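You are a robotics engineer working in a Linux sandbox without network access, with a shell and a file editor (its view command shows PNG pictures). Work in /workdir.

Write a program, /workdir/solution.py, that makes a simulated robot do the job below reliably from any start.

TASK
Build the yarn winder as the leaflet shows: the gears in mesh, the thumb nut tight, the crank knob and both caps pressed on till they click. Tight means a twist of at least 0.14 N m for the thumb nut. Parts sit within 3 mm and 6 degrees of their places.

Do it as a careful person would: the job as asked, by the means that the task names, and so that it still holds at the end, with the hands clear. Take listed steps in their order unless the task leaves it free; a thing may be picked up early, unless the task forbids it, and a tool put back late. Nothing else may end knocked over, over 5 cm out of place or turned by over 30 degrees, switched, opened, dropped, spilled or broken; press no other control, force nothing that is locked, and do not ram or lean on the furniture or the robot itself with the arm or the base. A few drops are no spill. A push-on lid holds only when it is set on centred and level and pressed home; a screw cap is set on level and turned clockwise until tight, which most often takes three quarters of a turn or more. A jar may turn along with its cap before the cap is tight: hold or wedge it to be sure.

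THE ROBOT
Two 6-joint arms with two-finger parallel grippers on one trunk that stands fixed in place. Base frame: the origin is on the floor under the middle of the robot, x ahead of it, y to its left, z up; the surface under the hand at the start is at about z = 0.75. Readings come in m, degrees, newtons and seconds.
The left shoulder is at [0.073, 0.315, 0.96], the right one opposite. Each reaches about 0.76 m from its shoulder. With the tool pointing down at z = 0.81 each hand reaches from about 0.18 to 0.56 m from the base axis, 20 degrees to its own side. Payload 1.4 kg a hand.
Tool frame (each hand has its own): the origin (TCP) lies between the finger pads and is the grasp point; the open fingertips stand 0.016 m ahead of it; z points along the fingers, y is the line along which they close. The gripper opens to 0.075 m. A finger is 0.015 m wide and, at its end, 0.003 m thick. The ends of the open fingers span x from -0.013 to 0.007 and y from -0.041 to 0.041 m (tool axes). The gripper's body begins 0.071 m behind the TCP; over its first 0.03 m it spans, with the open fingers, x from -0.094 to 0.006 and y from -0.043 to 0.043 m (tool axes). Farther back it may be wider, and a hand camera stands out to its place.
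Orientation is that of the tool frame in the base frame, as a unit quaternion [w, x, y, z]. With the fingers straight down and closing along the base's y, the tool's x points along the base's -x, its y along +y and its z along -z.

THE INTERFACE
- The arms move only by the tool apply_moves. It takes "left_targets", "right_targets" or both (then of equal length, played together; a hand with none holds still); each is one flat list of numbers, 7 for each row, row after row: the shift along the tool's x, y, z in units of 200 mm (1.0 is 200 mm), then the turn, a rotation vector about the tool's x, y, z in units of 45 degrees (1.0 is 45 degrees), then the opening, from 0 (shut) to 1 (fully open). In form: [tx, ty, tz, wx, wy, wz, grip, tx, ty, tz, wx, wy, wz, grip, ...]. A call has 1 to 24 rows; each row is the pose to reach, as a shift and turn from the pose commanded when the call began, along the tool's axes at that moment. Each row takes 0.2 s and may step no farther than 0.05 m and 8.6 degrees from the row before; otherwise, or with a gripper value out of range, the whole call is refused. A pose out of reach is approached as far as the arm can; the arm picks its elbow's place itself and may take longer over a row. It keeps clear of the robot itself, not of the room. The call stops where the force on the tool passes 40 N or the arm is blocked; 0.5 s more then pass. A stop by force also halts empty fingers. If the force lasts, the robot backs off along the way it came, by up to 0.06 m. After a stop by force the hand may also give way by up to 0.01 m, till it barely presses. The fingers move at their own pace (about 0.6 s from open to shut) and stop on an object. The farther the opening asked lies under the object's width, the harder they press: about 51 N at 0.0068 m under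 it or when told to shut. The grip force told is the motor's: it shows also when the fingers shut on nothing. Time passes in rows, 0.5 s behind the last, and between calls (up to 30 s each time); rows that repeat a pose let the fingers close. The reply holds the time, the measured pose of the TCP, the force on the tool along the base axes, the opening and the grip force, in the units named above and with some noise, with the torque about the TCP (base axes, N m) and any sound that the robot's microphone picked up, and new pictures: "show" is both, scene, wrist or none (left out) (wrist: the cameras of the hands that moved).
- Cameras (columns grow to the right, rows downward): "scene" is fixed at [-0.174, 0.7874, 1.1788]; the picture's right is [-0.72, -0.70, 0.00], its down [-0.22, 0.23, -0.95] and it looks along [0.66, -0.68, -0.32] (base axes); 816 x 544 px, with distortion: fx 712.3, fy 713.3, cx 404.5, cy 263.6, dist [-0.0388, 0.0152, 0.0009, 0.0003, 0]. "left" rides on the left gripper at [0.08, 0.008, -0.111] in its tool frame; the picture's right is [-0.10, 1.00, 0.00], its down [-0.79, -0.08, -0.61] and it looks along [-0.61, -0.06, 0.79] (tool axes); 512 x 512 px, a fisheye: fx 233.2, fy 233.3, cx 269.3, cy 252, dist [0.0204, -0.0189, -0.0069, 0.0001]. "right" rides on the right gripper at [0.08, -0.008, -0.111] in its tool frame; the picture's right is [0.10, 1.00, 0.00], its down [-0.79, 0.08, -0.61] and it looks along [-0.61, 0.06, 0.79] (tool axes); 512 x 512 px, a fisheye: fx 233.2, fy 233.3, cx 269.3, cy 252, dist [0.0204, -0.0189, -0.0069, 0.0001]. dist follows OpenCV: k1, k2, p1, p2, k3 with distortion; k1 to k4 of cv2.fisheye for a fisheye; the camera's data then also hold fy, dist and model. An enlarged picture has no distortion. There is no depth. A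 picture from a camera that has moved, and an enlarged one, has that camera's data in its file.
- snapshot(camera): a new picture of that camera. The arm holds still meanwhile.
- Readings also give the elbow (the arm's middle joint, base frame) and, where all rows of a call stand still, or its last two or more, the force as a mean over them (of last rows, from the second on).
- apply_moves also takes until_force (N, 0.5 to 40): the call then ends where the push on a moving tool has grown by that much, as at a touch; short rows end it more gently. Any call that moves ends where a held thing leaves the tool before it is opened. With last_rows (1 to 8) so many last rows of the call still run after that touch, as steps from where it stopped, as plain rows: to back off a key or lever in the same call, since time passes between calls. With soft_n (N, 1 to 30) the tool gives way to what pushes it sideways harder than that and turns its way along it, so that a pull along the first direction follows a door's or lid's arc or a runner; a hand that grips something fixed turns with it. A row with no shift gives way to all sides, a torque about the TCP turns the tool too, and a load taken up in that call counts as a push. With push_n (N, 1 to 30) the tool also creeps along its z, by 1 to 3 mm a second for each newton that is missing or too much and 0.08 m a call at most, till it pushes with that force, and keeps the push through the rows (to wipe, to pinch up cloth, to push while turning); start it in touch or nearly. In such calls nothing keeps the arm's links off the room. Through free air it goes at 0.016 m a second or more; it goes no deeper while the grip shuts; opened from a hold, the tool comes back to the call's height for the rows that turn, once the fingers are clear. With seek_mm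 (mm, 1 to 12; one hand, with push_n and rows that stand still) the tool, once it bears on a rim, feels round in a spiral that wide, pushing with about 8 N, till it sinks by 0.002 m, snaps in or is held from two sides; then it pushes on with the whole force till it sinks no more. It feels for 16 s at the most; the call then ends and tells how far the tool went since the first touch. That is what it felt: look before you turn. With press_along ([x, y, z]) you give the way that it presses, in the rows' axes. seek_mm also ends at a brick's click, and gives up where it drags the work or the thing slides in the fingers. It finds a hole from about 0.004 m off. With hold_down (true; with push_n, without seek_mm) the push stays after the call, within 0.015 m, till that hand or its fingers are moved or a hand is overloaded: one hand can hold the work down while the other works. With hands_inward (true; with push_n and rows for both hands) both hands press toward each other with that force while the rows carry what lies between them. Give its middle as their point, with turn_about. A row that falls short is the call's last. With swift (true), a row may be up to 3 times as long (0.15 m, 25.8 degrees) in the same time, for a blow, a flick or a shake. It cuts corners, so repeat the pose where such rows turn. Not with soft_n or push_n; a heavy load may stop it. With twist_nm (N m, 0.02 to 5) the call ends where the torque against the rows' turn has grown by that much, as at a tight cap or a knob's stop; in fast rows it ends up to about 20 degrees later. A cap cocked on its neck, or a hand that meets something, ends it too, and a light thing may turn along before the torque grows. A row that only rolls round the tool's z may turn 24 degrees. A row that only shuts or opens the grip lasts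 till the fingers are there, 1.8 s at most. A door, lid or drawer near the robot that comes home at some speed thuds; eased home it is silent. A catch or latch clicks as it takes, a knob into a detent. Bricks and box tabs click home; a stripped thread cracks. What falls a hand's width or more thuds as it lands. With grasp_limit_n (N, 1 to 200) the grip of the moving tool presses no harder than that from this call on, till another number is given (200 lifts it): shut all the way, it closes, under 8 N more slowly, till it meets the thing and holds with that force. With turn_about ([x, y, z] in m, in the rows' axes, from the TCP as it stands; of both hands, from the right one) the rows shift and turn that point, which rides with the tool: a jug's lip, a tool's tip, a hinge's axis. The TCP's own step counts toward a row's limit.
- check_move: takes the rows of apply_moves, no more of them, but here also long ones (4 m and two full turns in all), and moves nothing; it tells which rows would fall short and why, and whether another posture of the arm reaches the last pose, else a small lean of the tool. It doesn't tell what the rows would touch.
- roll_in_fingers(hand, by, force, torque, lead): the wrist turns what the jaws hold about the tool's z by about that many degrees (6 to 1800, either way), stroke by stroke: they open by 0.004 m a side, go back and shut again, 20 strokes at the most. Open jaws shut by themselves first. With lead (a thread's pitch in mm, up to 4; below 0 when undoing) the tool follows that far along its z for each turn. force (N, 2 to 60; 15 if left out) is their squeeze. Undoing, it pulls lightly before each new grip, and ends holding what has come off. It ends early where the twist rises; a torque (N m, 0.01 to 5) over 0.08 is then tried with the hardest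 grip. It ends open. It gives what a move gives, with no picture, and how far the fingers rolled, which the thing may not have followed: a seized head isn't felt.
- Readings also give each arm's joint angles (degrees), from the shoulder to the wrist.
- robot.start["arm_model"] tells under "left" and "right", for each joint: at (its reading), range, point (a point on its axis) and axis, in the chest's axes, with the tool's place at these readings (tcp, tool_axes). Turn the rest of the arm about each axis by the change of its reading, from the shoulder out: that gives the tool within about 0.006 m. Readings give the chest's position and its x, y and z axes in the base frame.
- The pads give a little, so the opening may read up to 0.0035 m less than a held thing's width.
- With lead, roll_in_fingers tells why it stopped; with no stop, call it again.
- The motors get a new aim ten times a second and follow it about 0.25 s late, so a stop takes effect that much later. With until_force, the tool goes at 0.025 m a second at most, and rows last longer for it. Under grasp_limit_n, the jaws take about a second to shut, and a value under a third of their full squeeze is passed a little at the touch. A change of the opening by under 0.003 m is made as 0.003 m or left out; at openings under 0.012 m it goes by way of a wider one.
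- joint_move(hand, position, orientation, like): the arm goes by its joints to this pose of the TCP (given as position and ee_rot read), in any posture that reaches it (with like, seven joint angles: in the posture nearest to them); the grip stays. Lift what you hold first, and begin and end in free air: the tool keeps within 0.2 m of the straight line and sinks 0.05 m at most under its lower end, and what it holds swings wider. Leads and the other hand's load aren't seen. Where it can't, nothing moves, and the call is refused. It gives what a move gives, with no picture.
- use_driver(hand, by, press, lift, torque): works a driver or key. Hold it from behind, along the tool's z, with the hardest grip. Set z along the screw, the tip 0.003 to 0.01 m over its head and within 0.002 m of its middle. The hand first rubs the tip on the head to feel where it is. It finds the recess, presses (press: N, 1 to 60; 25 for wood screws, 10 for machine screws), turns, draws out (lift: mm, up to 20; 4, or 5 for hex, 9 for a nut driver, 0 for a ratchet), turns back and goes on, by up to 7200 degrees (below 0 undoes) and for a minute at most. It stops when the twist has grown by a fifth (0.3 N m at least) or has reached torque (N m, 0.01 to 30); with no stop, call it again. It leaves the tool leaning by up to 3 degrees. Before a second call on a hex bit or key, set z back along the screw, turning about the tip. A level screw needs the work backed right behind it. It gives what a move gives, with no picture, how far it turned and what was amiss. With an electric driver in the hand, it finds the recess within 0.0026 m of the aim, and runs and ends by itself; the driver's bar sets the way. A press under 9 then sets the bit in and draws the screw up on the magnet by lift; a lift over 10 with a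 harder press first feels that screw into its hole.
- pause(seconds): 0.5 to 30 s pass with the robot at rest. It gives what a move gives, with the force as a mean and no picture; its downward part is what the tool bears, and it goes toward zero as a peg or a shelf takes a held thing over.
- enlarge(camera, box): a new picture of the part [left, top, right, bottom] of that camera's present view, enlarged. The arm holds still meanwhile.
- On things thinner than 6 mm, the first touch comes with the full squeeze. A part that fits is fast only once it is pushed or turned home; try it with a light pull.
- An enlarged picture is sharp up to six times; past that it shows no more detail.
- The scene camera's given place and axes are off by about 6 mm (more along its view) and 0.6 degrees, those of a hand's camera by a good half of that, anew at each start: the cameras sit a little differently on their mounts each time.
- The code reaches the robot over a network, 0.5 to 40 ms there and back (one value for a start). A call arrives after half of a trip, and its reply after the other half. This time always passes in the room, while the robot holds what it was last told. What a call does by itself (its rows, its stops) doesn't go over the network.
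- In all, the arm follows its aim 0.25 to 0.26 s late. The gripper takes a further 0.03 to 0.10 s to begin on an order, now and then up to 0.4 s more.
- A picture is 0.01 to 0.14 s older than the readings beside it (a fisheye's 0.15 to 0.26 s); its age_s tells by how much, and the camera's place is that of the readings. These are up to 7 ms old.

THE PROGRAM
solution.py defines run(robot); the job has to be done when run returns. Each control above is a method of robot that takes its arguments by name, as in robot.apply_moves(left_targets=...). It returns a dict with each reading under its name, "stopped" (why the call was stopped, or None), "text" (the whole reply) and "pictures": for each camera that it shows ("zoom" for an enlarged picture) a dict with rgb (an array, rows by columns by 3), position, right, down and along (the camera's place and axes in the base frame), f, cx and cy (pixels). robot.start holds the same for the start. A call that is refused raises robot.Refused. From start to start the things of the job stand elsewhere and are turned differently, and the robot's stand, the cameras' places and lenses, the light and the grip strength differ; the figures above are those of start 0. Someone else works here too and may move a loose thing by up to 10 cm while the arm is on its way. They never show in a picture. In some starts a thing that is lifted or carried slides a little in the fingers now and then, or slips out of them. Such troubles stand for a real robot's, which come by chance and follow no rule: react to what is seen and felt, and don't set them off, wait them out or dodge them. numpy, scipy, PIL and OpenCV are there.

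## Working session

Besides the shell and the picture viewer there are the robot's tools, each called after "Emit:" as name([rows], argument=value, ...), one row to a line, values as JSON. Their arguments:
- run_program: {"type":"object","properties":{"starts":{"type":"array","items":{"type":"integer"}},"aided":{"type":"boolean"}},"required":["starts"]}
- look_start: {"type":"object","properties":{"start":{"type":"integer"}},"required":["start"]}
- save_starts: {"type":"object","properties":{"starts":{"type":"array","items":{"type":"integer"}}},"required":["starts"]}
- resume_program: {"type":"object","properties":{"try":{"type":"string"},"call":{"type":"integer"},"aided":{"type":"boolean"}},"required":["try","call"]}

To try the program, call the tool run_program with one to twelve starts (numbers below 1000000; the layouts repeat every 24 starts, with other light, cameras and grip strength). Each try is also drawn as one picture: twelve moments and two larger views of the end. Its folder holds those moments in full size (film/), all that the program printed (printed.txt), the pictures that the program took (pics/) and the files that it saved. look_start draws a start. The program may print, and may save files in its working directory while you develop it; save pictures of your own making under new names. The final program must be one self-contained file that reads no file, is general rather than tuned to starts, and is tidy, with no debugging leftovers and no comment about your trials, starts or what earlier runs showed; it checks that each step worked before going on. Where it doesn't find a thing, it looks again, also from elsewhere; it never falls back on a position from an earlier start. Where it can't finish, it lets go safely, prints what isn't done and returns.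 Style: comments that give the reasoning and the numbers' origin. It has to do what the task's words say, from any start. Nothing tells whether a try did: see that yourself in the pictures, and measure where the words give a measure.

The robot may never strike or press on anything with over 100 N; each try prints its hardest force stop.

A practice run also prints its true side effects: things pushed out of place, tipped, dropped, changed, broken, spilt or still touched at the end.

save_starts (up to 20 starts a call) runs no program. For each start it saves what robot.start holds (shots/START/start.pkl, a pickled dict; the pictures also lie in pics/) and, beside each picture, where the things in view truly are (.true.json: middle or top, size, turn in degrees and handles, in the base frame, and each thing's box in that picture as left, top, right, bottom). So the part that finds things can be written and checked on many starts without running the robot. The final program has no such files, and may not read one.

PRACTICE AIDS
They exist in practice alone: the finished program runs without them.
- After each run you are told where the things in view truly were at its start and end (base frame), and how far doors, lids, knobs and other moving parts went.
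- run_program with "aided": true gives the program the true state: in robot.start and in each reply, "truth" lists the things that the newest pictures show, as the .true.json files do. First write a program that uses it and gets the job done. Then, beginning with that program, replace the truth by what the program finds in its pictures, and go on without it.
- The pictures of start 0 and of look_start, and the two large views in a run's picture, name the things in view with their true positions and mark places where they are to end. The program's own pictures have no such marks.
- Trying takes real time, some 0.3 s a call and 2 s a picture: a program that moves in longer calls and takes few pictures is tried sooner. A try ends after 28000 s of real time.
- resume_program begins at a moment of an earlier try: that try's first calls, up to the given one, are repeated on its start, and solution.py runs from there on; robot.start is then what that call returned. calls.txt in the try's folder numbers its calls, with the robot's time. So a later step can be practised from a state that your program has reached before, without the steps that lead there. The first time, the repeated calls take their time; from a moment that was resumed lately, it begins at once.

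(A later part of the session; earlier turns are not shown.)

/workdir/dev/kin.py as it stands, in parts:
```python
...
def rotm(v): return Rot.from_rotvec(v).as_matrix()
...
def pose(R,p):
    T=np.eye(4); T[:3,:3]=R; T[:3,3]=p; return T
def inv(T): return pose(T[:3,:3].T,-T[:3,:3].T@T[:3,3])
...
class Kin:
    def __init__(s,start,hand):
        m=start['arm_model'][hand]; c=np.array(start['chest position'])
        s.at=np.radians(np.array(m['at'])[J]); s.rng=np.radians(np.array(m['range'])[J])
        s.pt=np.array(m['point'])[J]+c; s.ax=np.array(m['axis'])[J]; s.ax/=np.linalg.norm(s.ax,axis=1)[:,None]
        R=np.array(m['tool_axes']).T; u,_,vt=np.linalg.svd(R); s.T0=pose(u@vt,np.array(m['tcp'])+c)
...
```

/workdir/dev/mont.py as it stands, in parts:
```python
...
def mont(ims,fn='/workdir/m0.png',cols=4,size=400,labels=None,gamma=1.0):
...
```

View /workdir/m0.png

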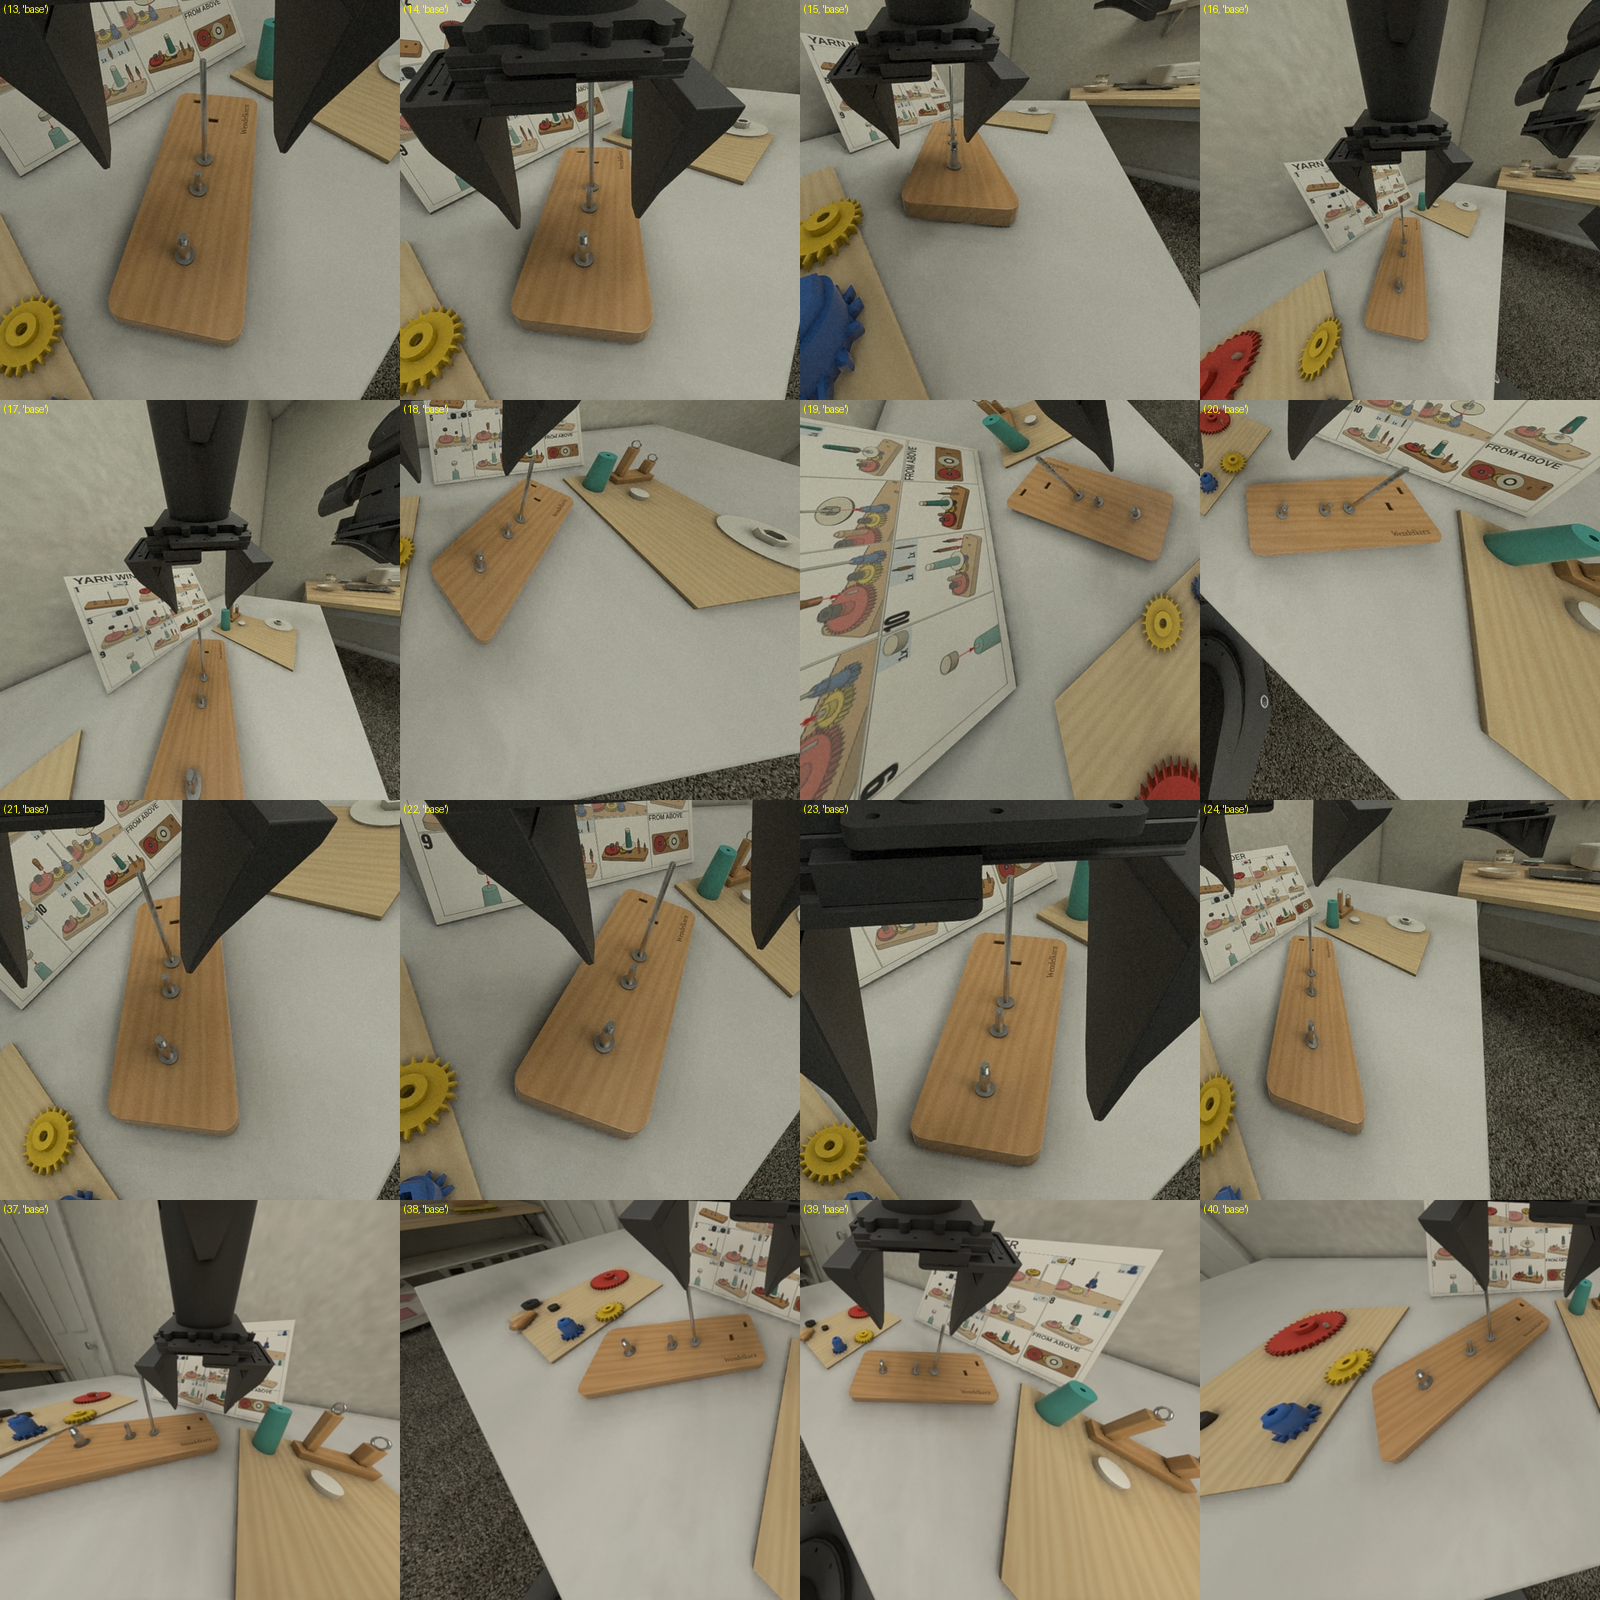

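View /workdir/m1.png

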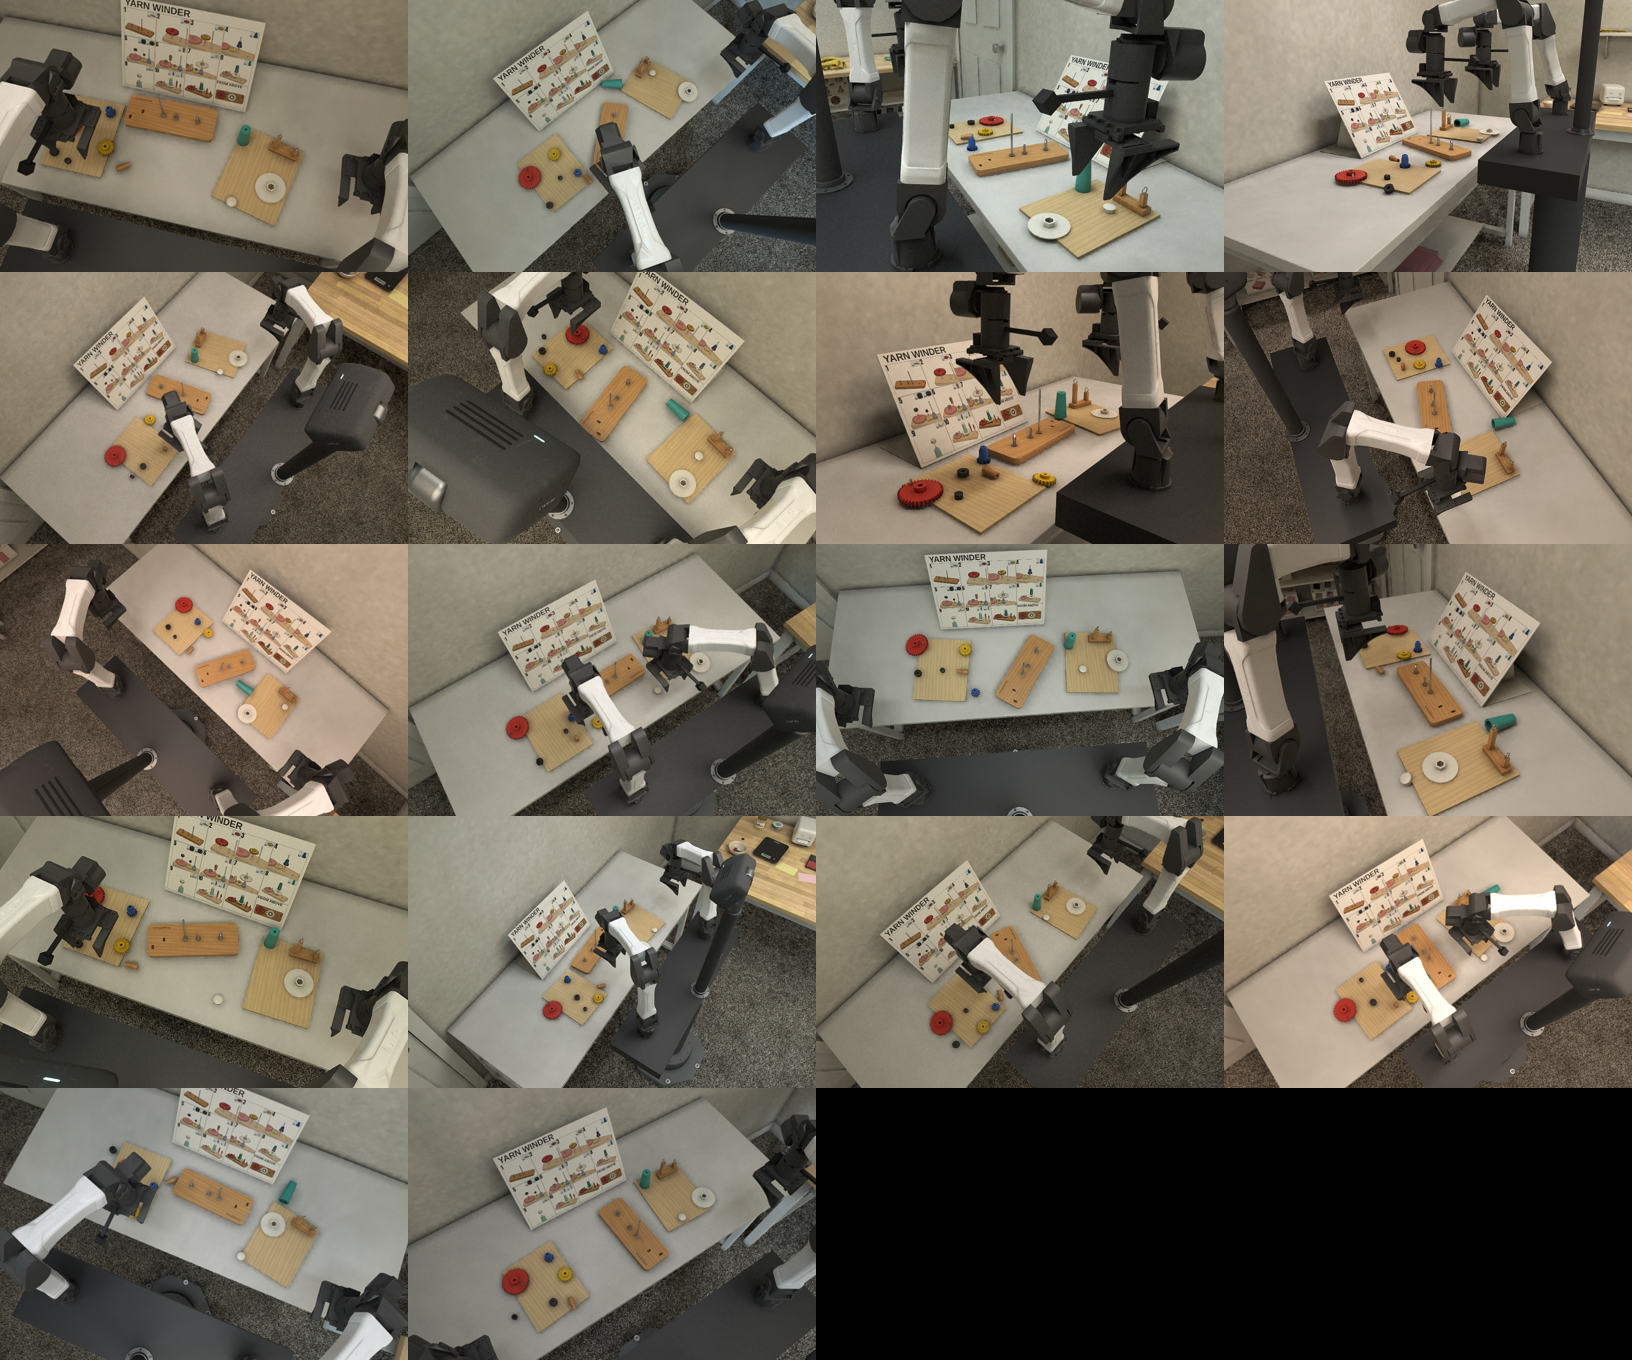

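```bash
cd /workdir; cat > dev/vis.py <<'E'
import numpy as np, cv2
from kin import *
MM=1e-3
def unit(v): v=np.asarray(v,float); return v/(np.linalg.norm(v,axis=-1,keepdims=True)+1e-12)
def apply(T,X): return np.asarray(X,float)@T[:3,:3].T+T[:3,3]
def circle(r,z,n=48,at=(0,0),phase=0):
    a=np.radians(phase)+np.arange(n)*2*np.pi/n
    return np.c_[at[0]+r*np.cos(a),at[1]+r*np.sin(a),np.full(n,float(z))]
def rect(a,b,z,at=(0,0),r=0,n=6):
    P=[]
    for k,(sx,sy) in enumerate([(1,1),(-1,1),(-1,-1),(1,-1)]):
        t=(k+np.linspace(0,1,n+1 if r else 1))*np.pi/2
        P+=[(at[0]+sx*(a/2-r)+r*np.cos(u),at[1]+sy*(b/2-r)+r*np.sin(u),z) for u in t]
    return np.array(P,float)
class Shape:
    def __init__(s,step):
        s.step=step; s.rows=[]; s.planes=[]; s.verts=[]
    def edge(s,a,b,n1,n2,crease,tag):
        k=max(1,int(round(np.linalg.norm(b-a)/s.step))); t=unit(b-a)
        for u in (np.arange(k)+.5)/k: s.rows.append(np.r_[(a+(b-a)*u)*MM,t,n1,n2,crease,tag])
    def loft(s,rings,tag=0,crease=1.,edges=True):
        rings=[np.asarray(r,float) for r in rings]; n=len(rings[0])
        up=unit(np.cross(rings[0][1]-rings[0][0],rings[0][2]-rings[0][1]))
        N=[np.tile(-up,(n,1))]
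        for a,b in zip(rings,rings[1:]):
            a2,b2=np.roll(a,-1,0),np.roll(b,-1,0)
            f=unit(np.cross(a2-b,b2-a)); N.append(f)
            k=slice(None,None,max(1,n//16))
            nn=np.r_[f[k],[up,-up]]; d=np.r_[(f*a).sum(1)[k],up@b[0],-up@a[0]]
            s.planes.append(np.c_[nn,d*MM]); s.verts.append(np.r_[a,b]*MM)
        N.append(np.tile(up,(n,1)))
        if not edges: return s
        for j,r in enumerate(rings):
            for i in range(n):
                s.edge(r[i],r[(i+1)%n],N[j][i],N[j+1][i],crease*(N[j][i]@N[j+1][i]<.8),tag)
                if j: s.edge(rings[j-1][i],r[i],N[j][i],N[j][i-1],crease*(N[j][i]@N[j][i-1]<.8),tag)
        return s
    def turned(s,profile,n=48,at=(0,0),phase=0,**k):
        return s.loft([circle(r,z,n,at,phase) for r,z in profile],**k)
    def mark(s,ring,normal,tag=0,crease=1.):
        for a,b in zip(ring,np.roll(ring,-1,0)): s.edge(a,b,normal,normal,crease,tag)
        return s
    def done(s):
        R=np.array(s.rows).reshape(-1,14); s.P,s.t,s.n1,s.n2,s.crease,s.tag=R[:,:3],R[:,3:6],R[:,6:9],R[:,9:12],R[:,12],R[:,13].astype(int)
        s.first=np.cumsum([0]+[len(p) for p in s.planes[:-1]]); s.H=np.vstack(s.planes)
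        return s
    def hits(s,P,eye,grow=-0.12*MM):
        """in front of / behind each point along its line of sight"""
        d=eye-P; den=d@s.H[:,:3].T; num=s.H[:,3]+grow-P@s.H[:,:3].T
        den=np.where(np.abs(den)<1e-9,1e-9,den); t=num/den
        lo=np.maximum.reduceat(np.where(den<0,t,-9),s.first,axis=1); hi=np.minimum.reduceat(np.where(den>0,t,9),s.first,axis=1)
        through=lo<hi
        return (through&(hi>0)&(lo<1)).any(1),(through&(lo<0)).any(1)
    def seen(s,eye):
        v=eye-s.P; a=(v*s.n1).sum(1)>0; b=(v*s.n2).sum(1)>0
        i=np.flatnonzero((a!=b)|(a&b&(s.crease>0)))
        front,behind=s.hits(s.P[i],eye)
        i,behind=i[~front],behind[~front]
        return i,(a!=b)[i],(a!=b)[i]&~behind
class View:
    def __init__(s,p):
        s.p=p; s.rgb=p['rgb']; s.h,s.w=s.rgb.shape[:2]; s.model=p.get('model')
        s.f=np.array([p['f'],p.get('fy',p['f'])]); s.c=np.array([p['cx'],p['cy']]); s.k=p.get('dist')
        u,_,vt=np.linalg.svd(np.array([p['right'],p['down'],p['along']]).T); s.read=pose(u@vt,p['position'])
        L=np.log(cv2.GaussianBlur(s.rgb.astype(np.float32),(0,0),0.8)+12)
        s.img=np.dstack([L.mean(2),2*(L[...,0]-L[...,1]),2*(L[...,2]-L[...,1])]).astype(np.float32)
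    def px(s,X):
        X=np.asarray(X,float); xy=X[...,:2]; k=s.k
        if s.model=='fisheye':
            r=np.hypot(X[...,0],X[...,1])+1e-12; t=np.arctan2(r,X[...,2]); t2=t*t
            xy=xy*(t*(1+t2*(k[0]+t2*(k[1]+t2*(k[2]+t2*k[3]))))/r)[...,None]
        else:
            xy=xy/np.maximum(X[...,2:],1e-4)
            if s.model=='radial':
                x,y=xy[...,0],xy[...,1]; r2=x*x+y*y;g=1+r2*(k[0]+r2*(k[1]+r2*k[4]))
                xy=np.stack([x*g+2*k[2]*x*y+k[3]*(r2+2*x*x),y*g+k[2]*(r2+2*y*y)+2*k[3]*x*y],-1)
        return xy*s.f+s.c
    def ray(s,u):
        xy=(np.asarray(u,float)-s.c)/s.f
        if s.model=='fisheye':
            rd=np.linalg.norm(xy,axis=-1,keepdims=True)+1e-12; t=rd; k=s.k
            for _ in range(8): t2=t*t; t=np.minimum(rd/(1+t2*(k[0]+t2*(k[1]+t2*(k[2]+t2*k[3])))),1.5)
            return np.concatenate([xy/rd*np.sin(t),np.cos(t)],-1)
        X=np.concatenate([xy,np.ones_like(xy[...,:1])],-1)
        if s.model=='radial':
            for _ in range(5): X[...,:2]-=(s.px(X)-u)/s.f
        return unit(X)
    def inside(s,u,m=2):
        ok=(u[...,0]>m)&(u[...,1]>m)&(u[...,0]<s.w-1-m)&(u[...,1]<s.h-1-m)
        return ok&(np.linalg.norm(u-s.c,axis=-1)<245-m) if s.model=='fisheye' else ok
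    def at(s,img,u):
        sh=u.shape[:-1]; u=u.reshape(len(u),-1,2).astype(np.float32)
        o=cv2.remap(img,u[...,0],u[...,1],cv2.INTER_LINEAR,borderMode=cv2.BORDER_REPLICATE)
        return o.reshape(sh+img.shape[2:])
def samples(view,shape,T,blockers=()):
    """T: shape in camera. returns index, px, outward normal, silhouette flag, outer flag"""
    eye=inv(T)[:3,3]; i,sil,outer=shape.seen(eye)
    X=apply(T,shape.P[i]); u=view.px(X); ok=view.inside(u)&(X[:,2]>0.01)
    for sh,B,grow in blockers:
        Bi=inv(B); ok[ok]=~sh.hits(apply(Bi,X[ok]),Bi[:3,3],grow)[0]
    t=view.px(X+1e-4*shape.t[i]@T[:3,:3].T)-u; ok&=np.linalg.norm(t,axis=1)>0.2*1e-4*view.f[0]/np.linalg.norm(X,axis=1)
    n=unit(t)[:,::-1]*[1,-1]
    o=view.px(X+1e-4*(shape.n1[i]+shape.n2[i])@T[:3,:3].T)-u
    n*=np.where((n*o).sum(1)<0,-1,1)[:,None]
    return i[ok],u[ok],n[ok],sil[ok],outer[ok]
def search(view,u,n,w,wt=(1,1,1)):
    st=max(0.5,w/12); d=np.arange(-round(w/st)-2,round(w/st)+3)*st; t=n[:,::-1]*[1,-1]
    U=u[:,None]+d[None,:,None]*n[:,None]
    c=sum(view.at(view.img,U+k*t[:,None]) for k in (-1,0,1))/3*np.array(wt,np.float32)
    g=np.linalg.norm(c[:,2:]-c[:,:-2],axis=2); d=d[1:-1]
    peak=(g[:,1:-1]>=g[:,2:])&(g[:,1:-1]>g[:,:-2])
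    sc=np.where(peak,np.sqrt(g[:,1:-1])*np.exp(-.5*(d[1:-1]/(0.8*w))**2),0); j=sc.argmax(1)+1; r=np.arange(len(u))
    a,b,cc=g[r,j-1],g[r,j],g[r,j+1]
    off=d[j]+st*np.clip(.5*(a-cc)/np.minimum(a-2*b+cc,-1e-9),-1,1)
    return off,np.where(sc.max(1)>0,b,0)
def draw(view,items,scale=2,gamma=.8,im=None):
    if im is None: im=cv2.resize((255*(view.rgb/255.)**gamma).astype(np.uint8),None,fx=scale,fy=scale,interpolation=cv2.INTER_CUBIC)
    for sh,T,*b in items:
        i,u,n,sil,outer=samples(view,sh,T,*b)
        for p,o in zip(u,outer): cv2.circle(im,tuple(int(x) for x in np.round((p+.5)*scale-.5)),1 if scale>1 else 0,(0,255,0) if o else (0,255,255),-1)
    return im
E
cat > dev/t1.py <<'E'
import sys; sys.path.insert(0,'/workdir/dev')
from vis import *; from mont import *
import pickle
s,log=pickle.load(open('runs/005_start3/log.pkl','rb'))
# rectified top view of base from scene + hand
p=s['pictures']['scene']; v=View(p)
def rectify(v,Tc,z,B,sc=4):
    x,y=np.meshgrid(np.arange(-160,160,1/sc),-np.arange(-70,70,1/sc))
    X=apply(inv(Tc)@B,np.dstack([x*MM,y*MM,np.full_like(x,z)]))
    return v.at(v.rgb,v.px(X))
B=pose(rotm([0,0,np.radians(-53)]),[.506,-.036,.75])
ims=[rectify(v,v.read,.02,B)]
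for i in (13,23):
    v=View(log[i]['zooms']['base']); ims.append(rectify(v,v.read,.02,B))
im=np.vstack(ims)
for k in range(3):
  for x in range(-150,151,10): cv2.line(im,((x+160)*4,k*560+275),((x+160)*4,k*560+285+10*(x%50==0)),(0,0,255))
  for y in range(-60,61,10): cv2.line(im,(635,k*560+280-4*y),(645,k*560+280-4*y),(0,0,255))
Image.fromarray(im).save('m0.png')
E
python3 dev/t1.py
```

```text
(no output)
```

View /workdir/m0.png

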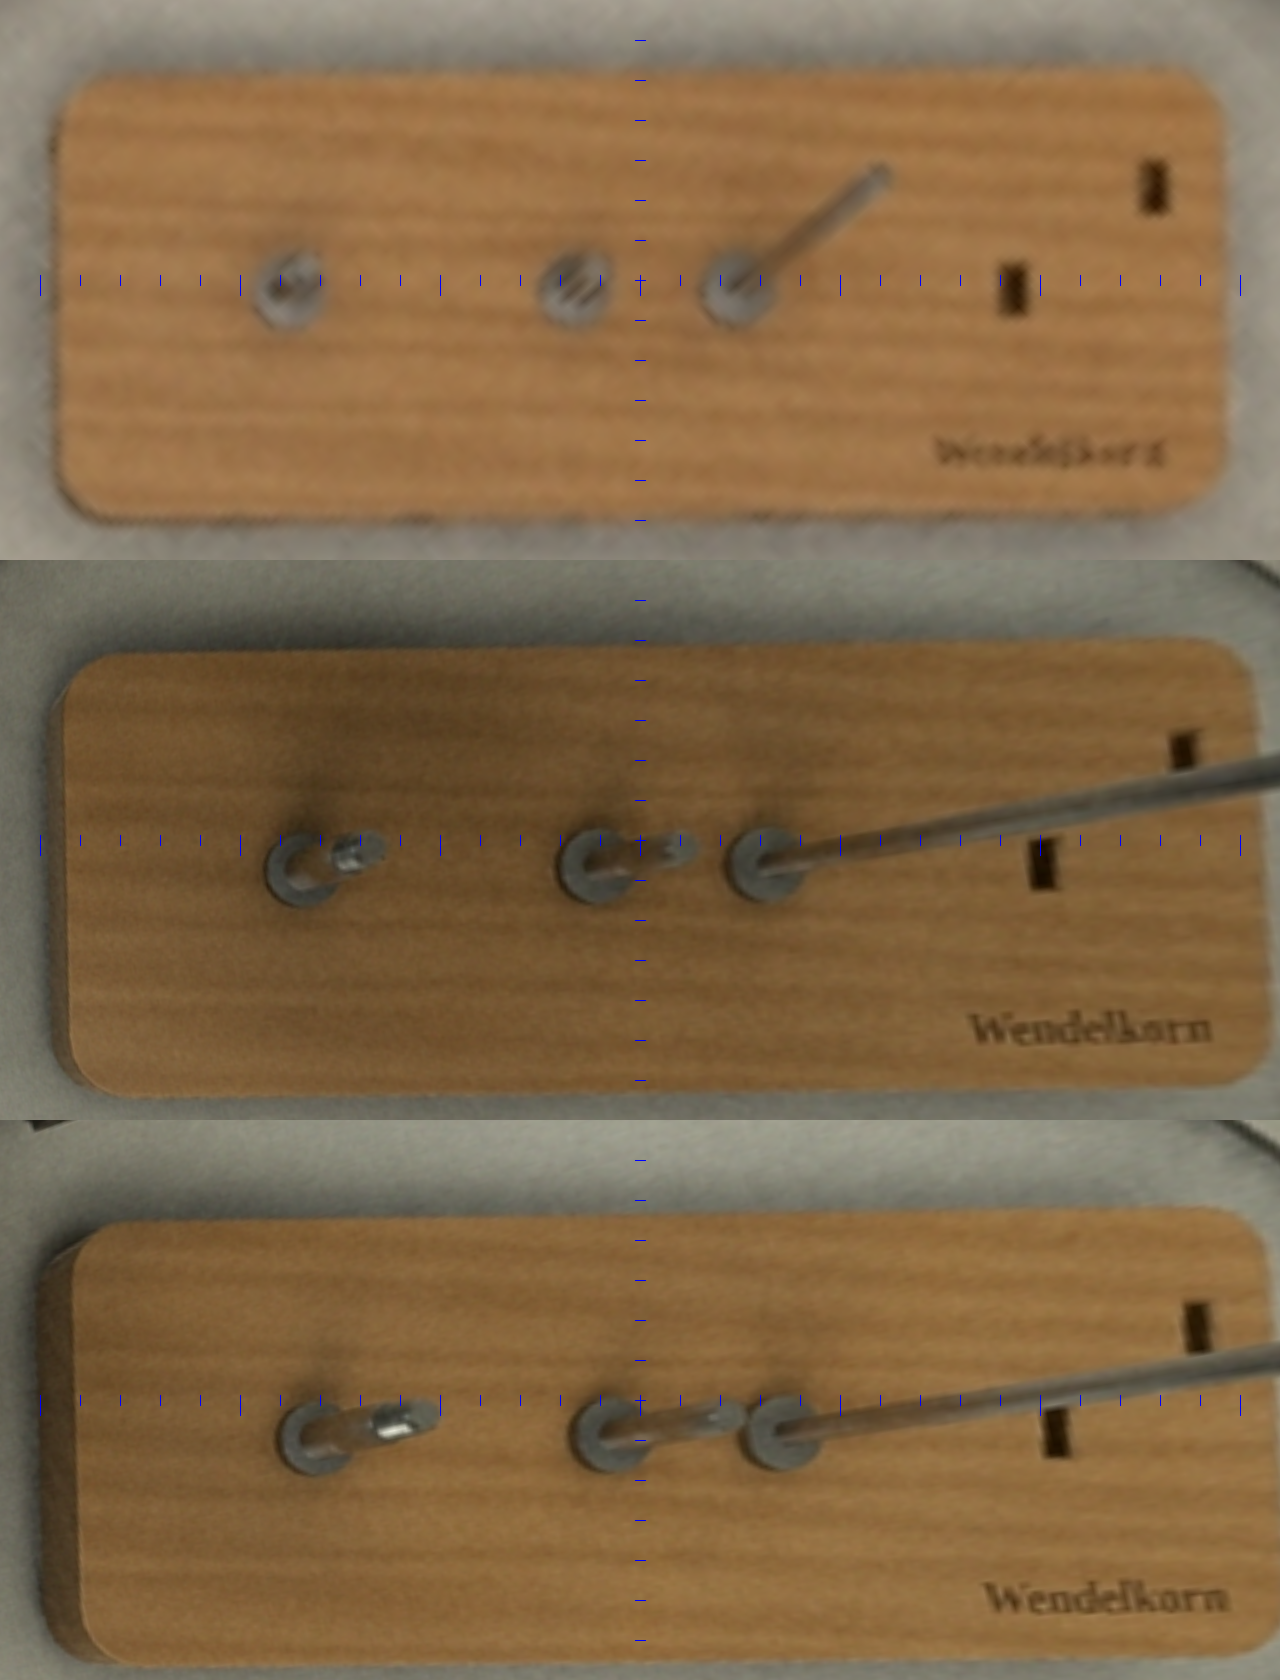

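```bash
cd /workdir; cat > dev/ba.py <<'E'
import sys; sys.path.insert(0,'/workdir/dev')
from vis import *; from mont import *
import pickle
Z=np.array([0,0,1.])
def twist(d): return pose(rotm(d[3:]),d[:3])
def jac(view,X,n):
    e=1e-6; u=view.px(X)
    return np.stack([((view.px(X+e*a)-u)*n).sum(1)/e for a in np.eye(3)],1)
def ba(items,Tc,To,mk,G,freeG,freeO,widths,freeC=None,blk=None,dark=True,verbose=True,tagw=None):
    """items: (shot,view,obj). widths in mm"""
    shots=sorted({i[0] for i in items}) if freeC is None else freeC
    col={}; N=0
    for s in shots: col['c',s]=N; N+=6
    for o in freeO: col['o',o]=N; N+=6
    for o,k in freeG: col['g',o,k]=N; N+=1
    for w in widths:
        S={o:mk[o](**G[o]) for o in {i[2] for i in items}}
        D={(o,k):(mk[o](**{**G[o],k:G[o][k]+1e-4}).P-S[o].P)/1e-4 for o,k in freeG}
        H=np.eye(N)*1e-6; b=np.zeros(N); stat={}
        for s,v,o in items:
            T=inv(Tc[s])@To[o]
            bl=[(S[x],inv(Tc[s])@To[x],0.5*MM) for x in S if x!=o and (blk is None or x in blk(o))]
            i,u,n,sil,outer=samples(v,S[o],T,bl)
            if len(i)<3: continue
            X=apply(T,S[o].P[i]); J3=jac(v,X,n); ppm=np.linalg.norm(J3,axis=1)*MM
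            wp=float(np.clip(w*np.median(ppm),2,60))
            off,g=search(v,u,n,wp)
            ok=g>0.015
            if w>2.5: ok&=outer
            if dark:
                c=v.at(v.img,u[:,None]+n[:,None]*(off[:,None]+np.array([-3,3]))[...,None])
                ok&=~((c[...,0]<np.log(62))&(np.abs(c[...,1])+np.abs(c[...,2])<.45)&outer[:,None]).any(1)
            sg=max(.3,wp/5); wt=ok*np.minimum(g/.1,1)/(1+(off/sg)**2)**2*np.where(outer,1,.5)
            if tagw: wt=wt*np.array([tagw.get((o,t),1) for t in S[o].tag[i]])
            cols=[];Js=[]
            if ('c',s) in col: cols+=range(col['c',s],col['c',s]+6); Js.append(-np.c_[J3,np.cross(X,J3)])
            Jo=J3@T[:3,:3]
            if ('o',o) in col: cols+=range(col['o',o],col['o',o]+6); Js.append(np.c_[Jo,np.cross(S[o].P[i],Jo)]*freeO[o])
            for oo,k in freeG:
                if oo==o: cols.append(col['g',o,k]); Js.append((Jo*D[o,k][i]).sum(1)[:,None])
            if cols:
                Jm=np.hstack(Js); H[np.ix_(cols,cols)]+=Jm.T@(Jm*wt[:,None]); b[cols]+=Jm.T@(wt*off)
            stat.setdefault(s,[]).append(np.abs(off[ok]))
        for k,c in col.items():
            if k[0]=='g': H[c,c]+=.05
            else: H[range(c,c+6),range(c,c+6)]+=[1e4]*3+[30 if k[0]=='c' else 3]*3
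        d=np.linalg.solve(H,b)
        for k,c in col.items():
            if k[0]=='c': Tc[k[1]]=Tc[k[1]]@twist(d[c:c+6])
            elif k[0]=='o': To[k[1]]=To[k[1]]@twist(d[c:c+6])
            else: G[k[1]][k[2]]+=d[c]
        st={s:np.median(np.concatenate(x)) for s,x in stat.items()}
        if verbose: print('w',w,'median',np.round(np.median(list(st.values())),3),'worst',np.round(max(st.values()),2),flush=True)
    return st,np.linalg.inv(H),col
def base(H=20,cr=14,x1=-88,x2=-17,x3=23.5,wr=9,wh=2,r1=5,h1=26,rt=4,ht=36,r2=4,h2=26,r3=3,h3=134,sx=93,tx=128,ty=25,sa=9,sb=15):
    s=Shape(3.1415)
    s.loft([rect(290,110,z,r=cr) for z in (0,H)])
    for x in (x1,x2,x3): s.turned([(wr,H),(wr,H+wh)],24,(x,0),tag=1)
    s.turned([(r1,H+wh),(r1,H+h1)],24,(x1,0),tag=2); s.turned([(rt,H+h1),(rt,H+ht-1),(rt-1,H+ht)],24,(x1,0),tag=2)
    s.turned([(r2,H+wh),(r2,H+h2-1),(r2-1,H+h2)],24,(x2,0),tag=2); s.turned([(r3,H+wh),(r3,H+h3-1),(r3-1,H+h3)],24,(x3,0),tag=3)
    s.step=1.51
    for at in ((sx,0),(tx,ty)): s.mark(rect(sa,sb,H,at),Z,tag=4)
    return s.done()
def board(a=200,b=250,h=8): return Shape(6.283).loft([rect(a,b,z) for z in (0,h)]).done()
import inspect
def defaults(f): return {k:float(p.default) for k,p in inspect.signature(f).parameters.items()}
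def yawT(y,p): return pose(rotm([0,0,np.radians(y)]),p)
E
cat > dev/t2.py <<'E'
from ba import *
s,log=pickle.load(open('runs/005_start3/log.pkl','rb'))
mk=dict(base=base,b1=board,b2=board); G={o:defaults(f) for o,f in mk.items()}
To=dict(base=yawT(-53,[.506,-.036,.75]),b1=yawT(-90,[.505,.245,.75]),b2=yawT(-90,[.507,-.316,.75]))
V=[View(l['pic']) for l in log]; Tc={i:v.read.copy() for i,v in enumerate(V)}
items=[(i,v,o) for i,v in enumerate(V) for o in mk]
st,C,col=ba(items,Tc,To,mk,G,[],{},[25,25,20,15,12,8,6,4,3,2],blk=lambda o:[])
print({k:round(v,2) for k,v in st.items()})
pickle.dump((Tc,To,G),open('dev/ba1.pkl','wb'))
mont([draw(V[i],[(mk[o](**G[o]),inv(Tc[i])@To[o]) for o in mk],1) for i in (1,5,9,13,15,19,22,27,31,37,39,41)],size=400)
E
time python3 dev/t2.py
```

```text
w 25 median 4.699 worst 7.4
w 25 median 1.907 worst 5.43
w 20 median 0.748 worst 3.63
w 15 median 0.514 worst 1.86
w 12 median 0.45 worst 1.31
w 8 median 0.375 worst 0.84
w 6 median 0.36 worst 0.84
w 4 median 0.329 worst 0.78
w 3 median 0.291 worst 0.69
w 2 median 0.447 worst 0.82
{0: np.float64(0.35), 1: np.float64(0.42), 2: np.float64(0.41), 3: np.float64(0.55), 4: np.float64(0.49), 5: np.float64(0.44), 6: np.float64(0.15), 7: np.float64(0.16), 8: np.float64(0.43), 9: np.float64(0.5), 10: np.float64(0.38), 11: np.float64(0.45), 12: np.float64(0.52), 13: np.float64(0.42), 14: np.float64(0.43), 15: np.float64(0.5), 16: np.float64(0.45), 17: np.float64(0.39), 18: np.float64(0.49), 19: np.float64(0.43), 20: np.float64(0.44), 21: np.float64(0.43), 22: np.float64(0.41), 23: np.float64(0.34), 24: np.float64(0.41), 25: np.float64(0.44), 26: np.float64(0.67), 27: np.float64(0.82), 28: np.float64(0.54), 29: np.float64(0.64), 30: np.float64(0.42), 31: np.float64(0.39), 32: np.float64(0.47), 33: np.float64(0.45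), 34: np.float64(0.45), 35: np.float64(0.37), 36: np.float64(0.54), 37: np.float64(0.54), 38: np.float64(0.53), 39: np.float64(0.51), 40: np.float64(0.56), 41: np.float64(0.52), 42: np.float64(0.58)}
real	0m6.195s
user	0m9.398s
sys	0m1.311s
```

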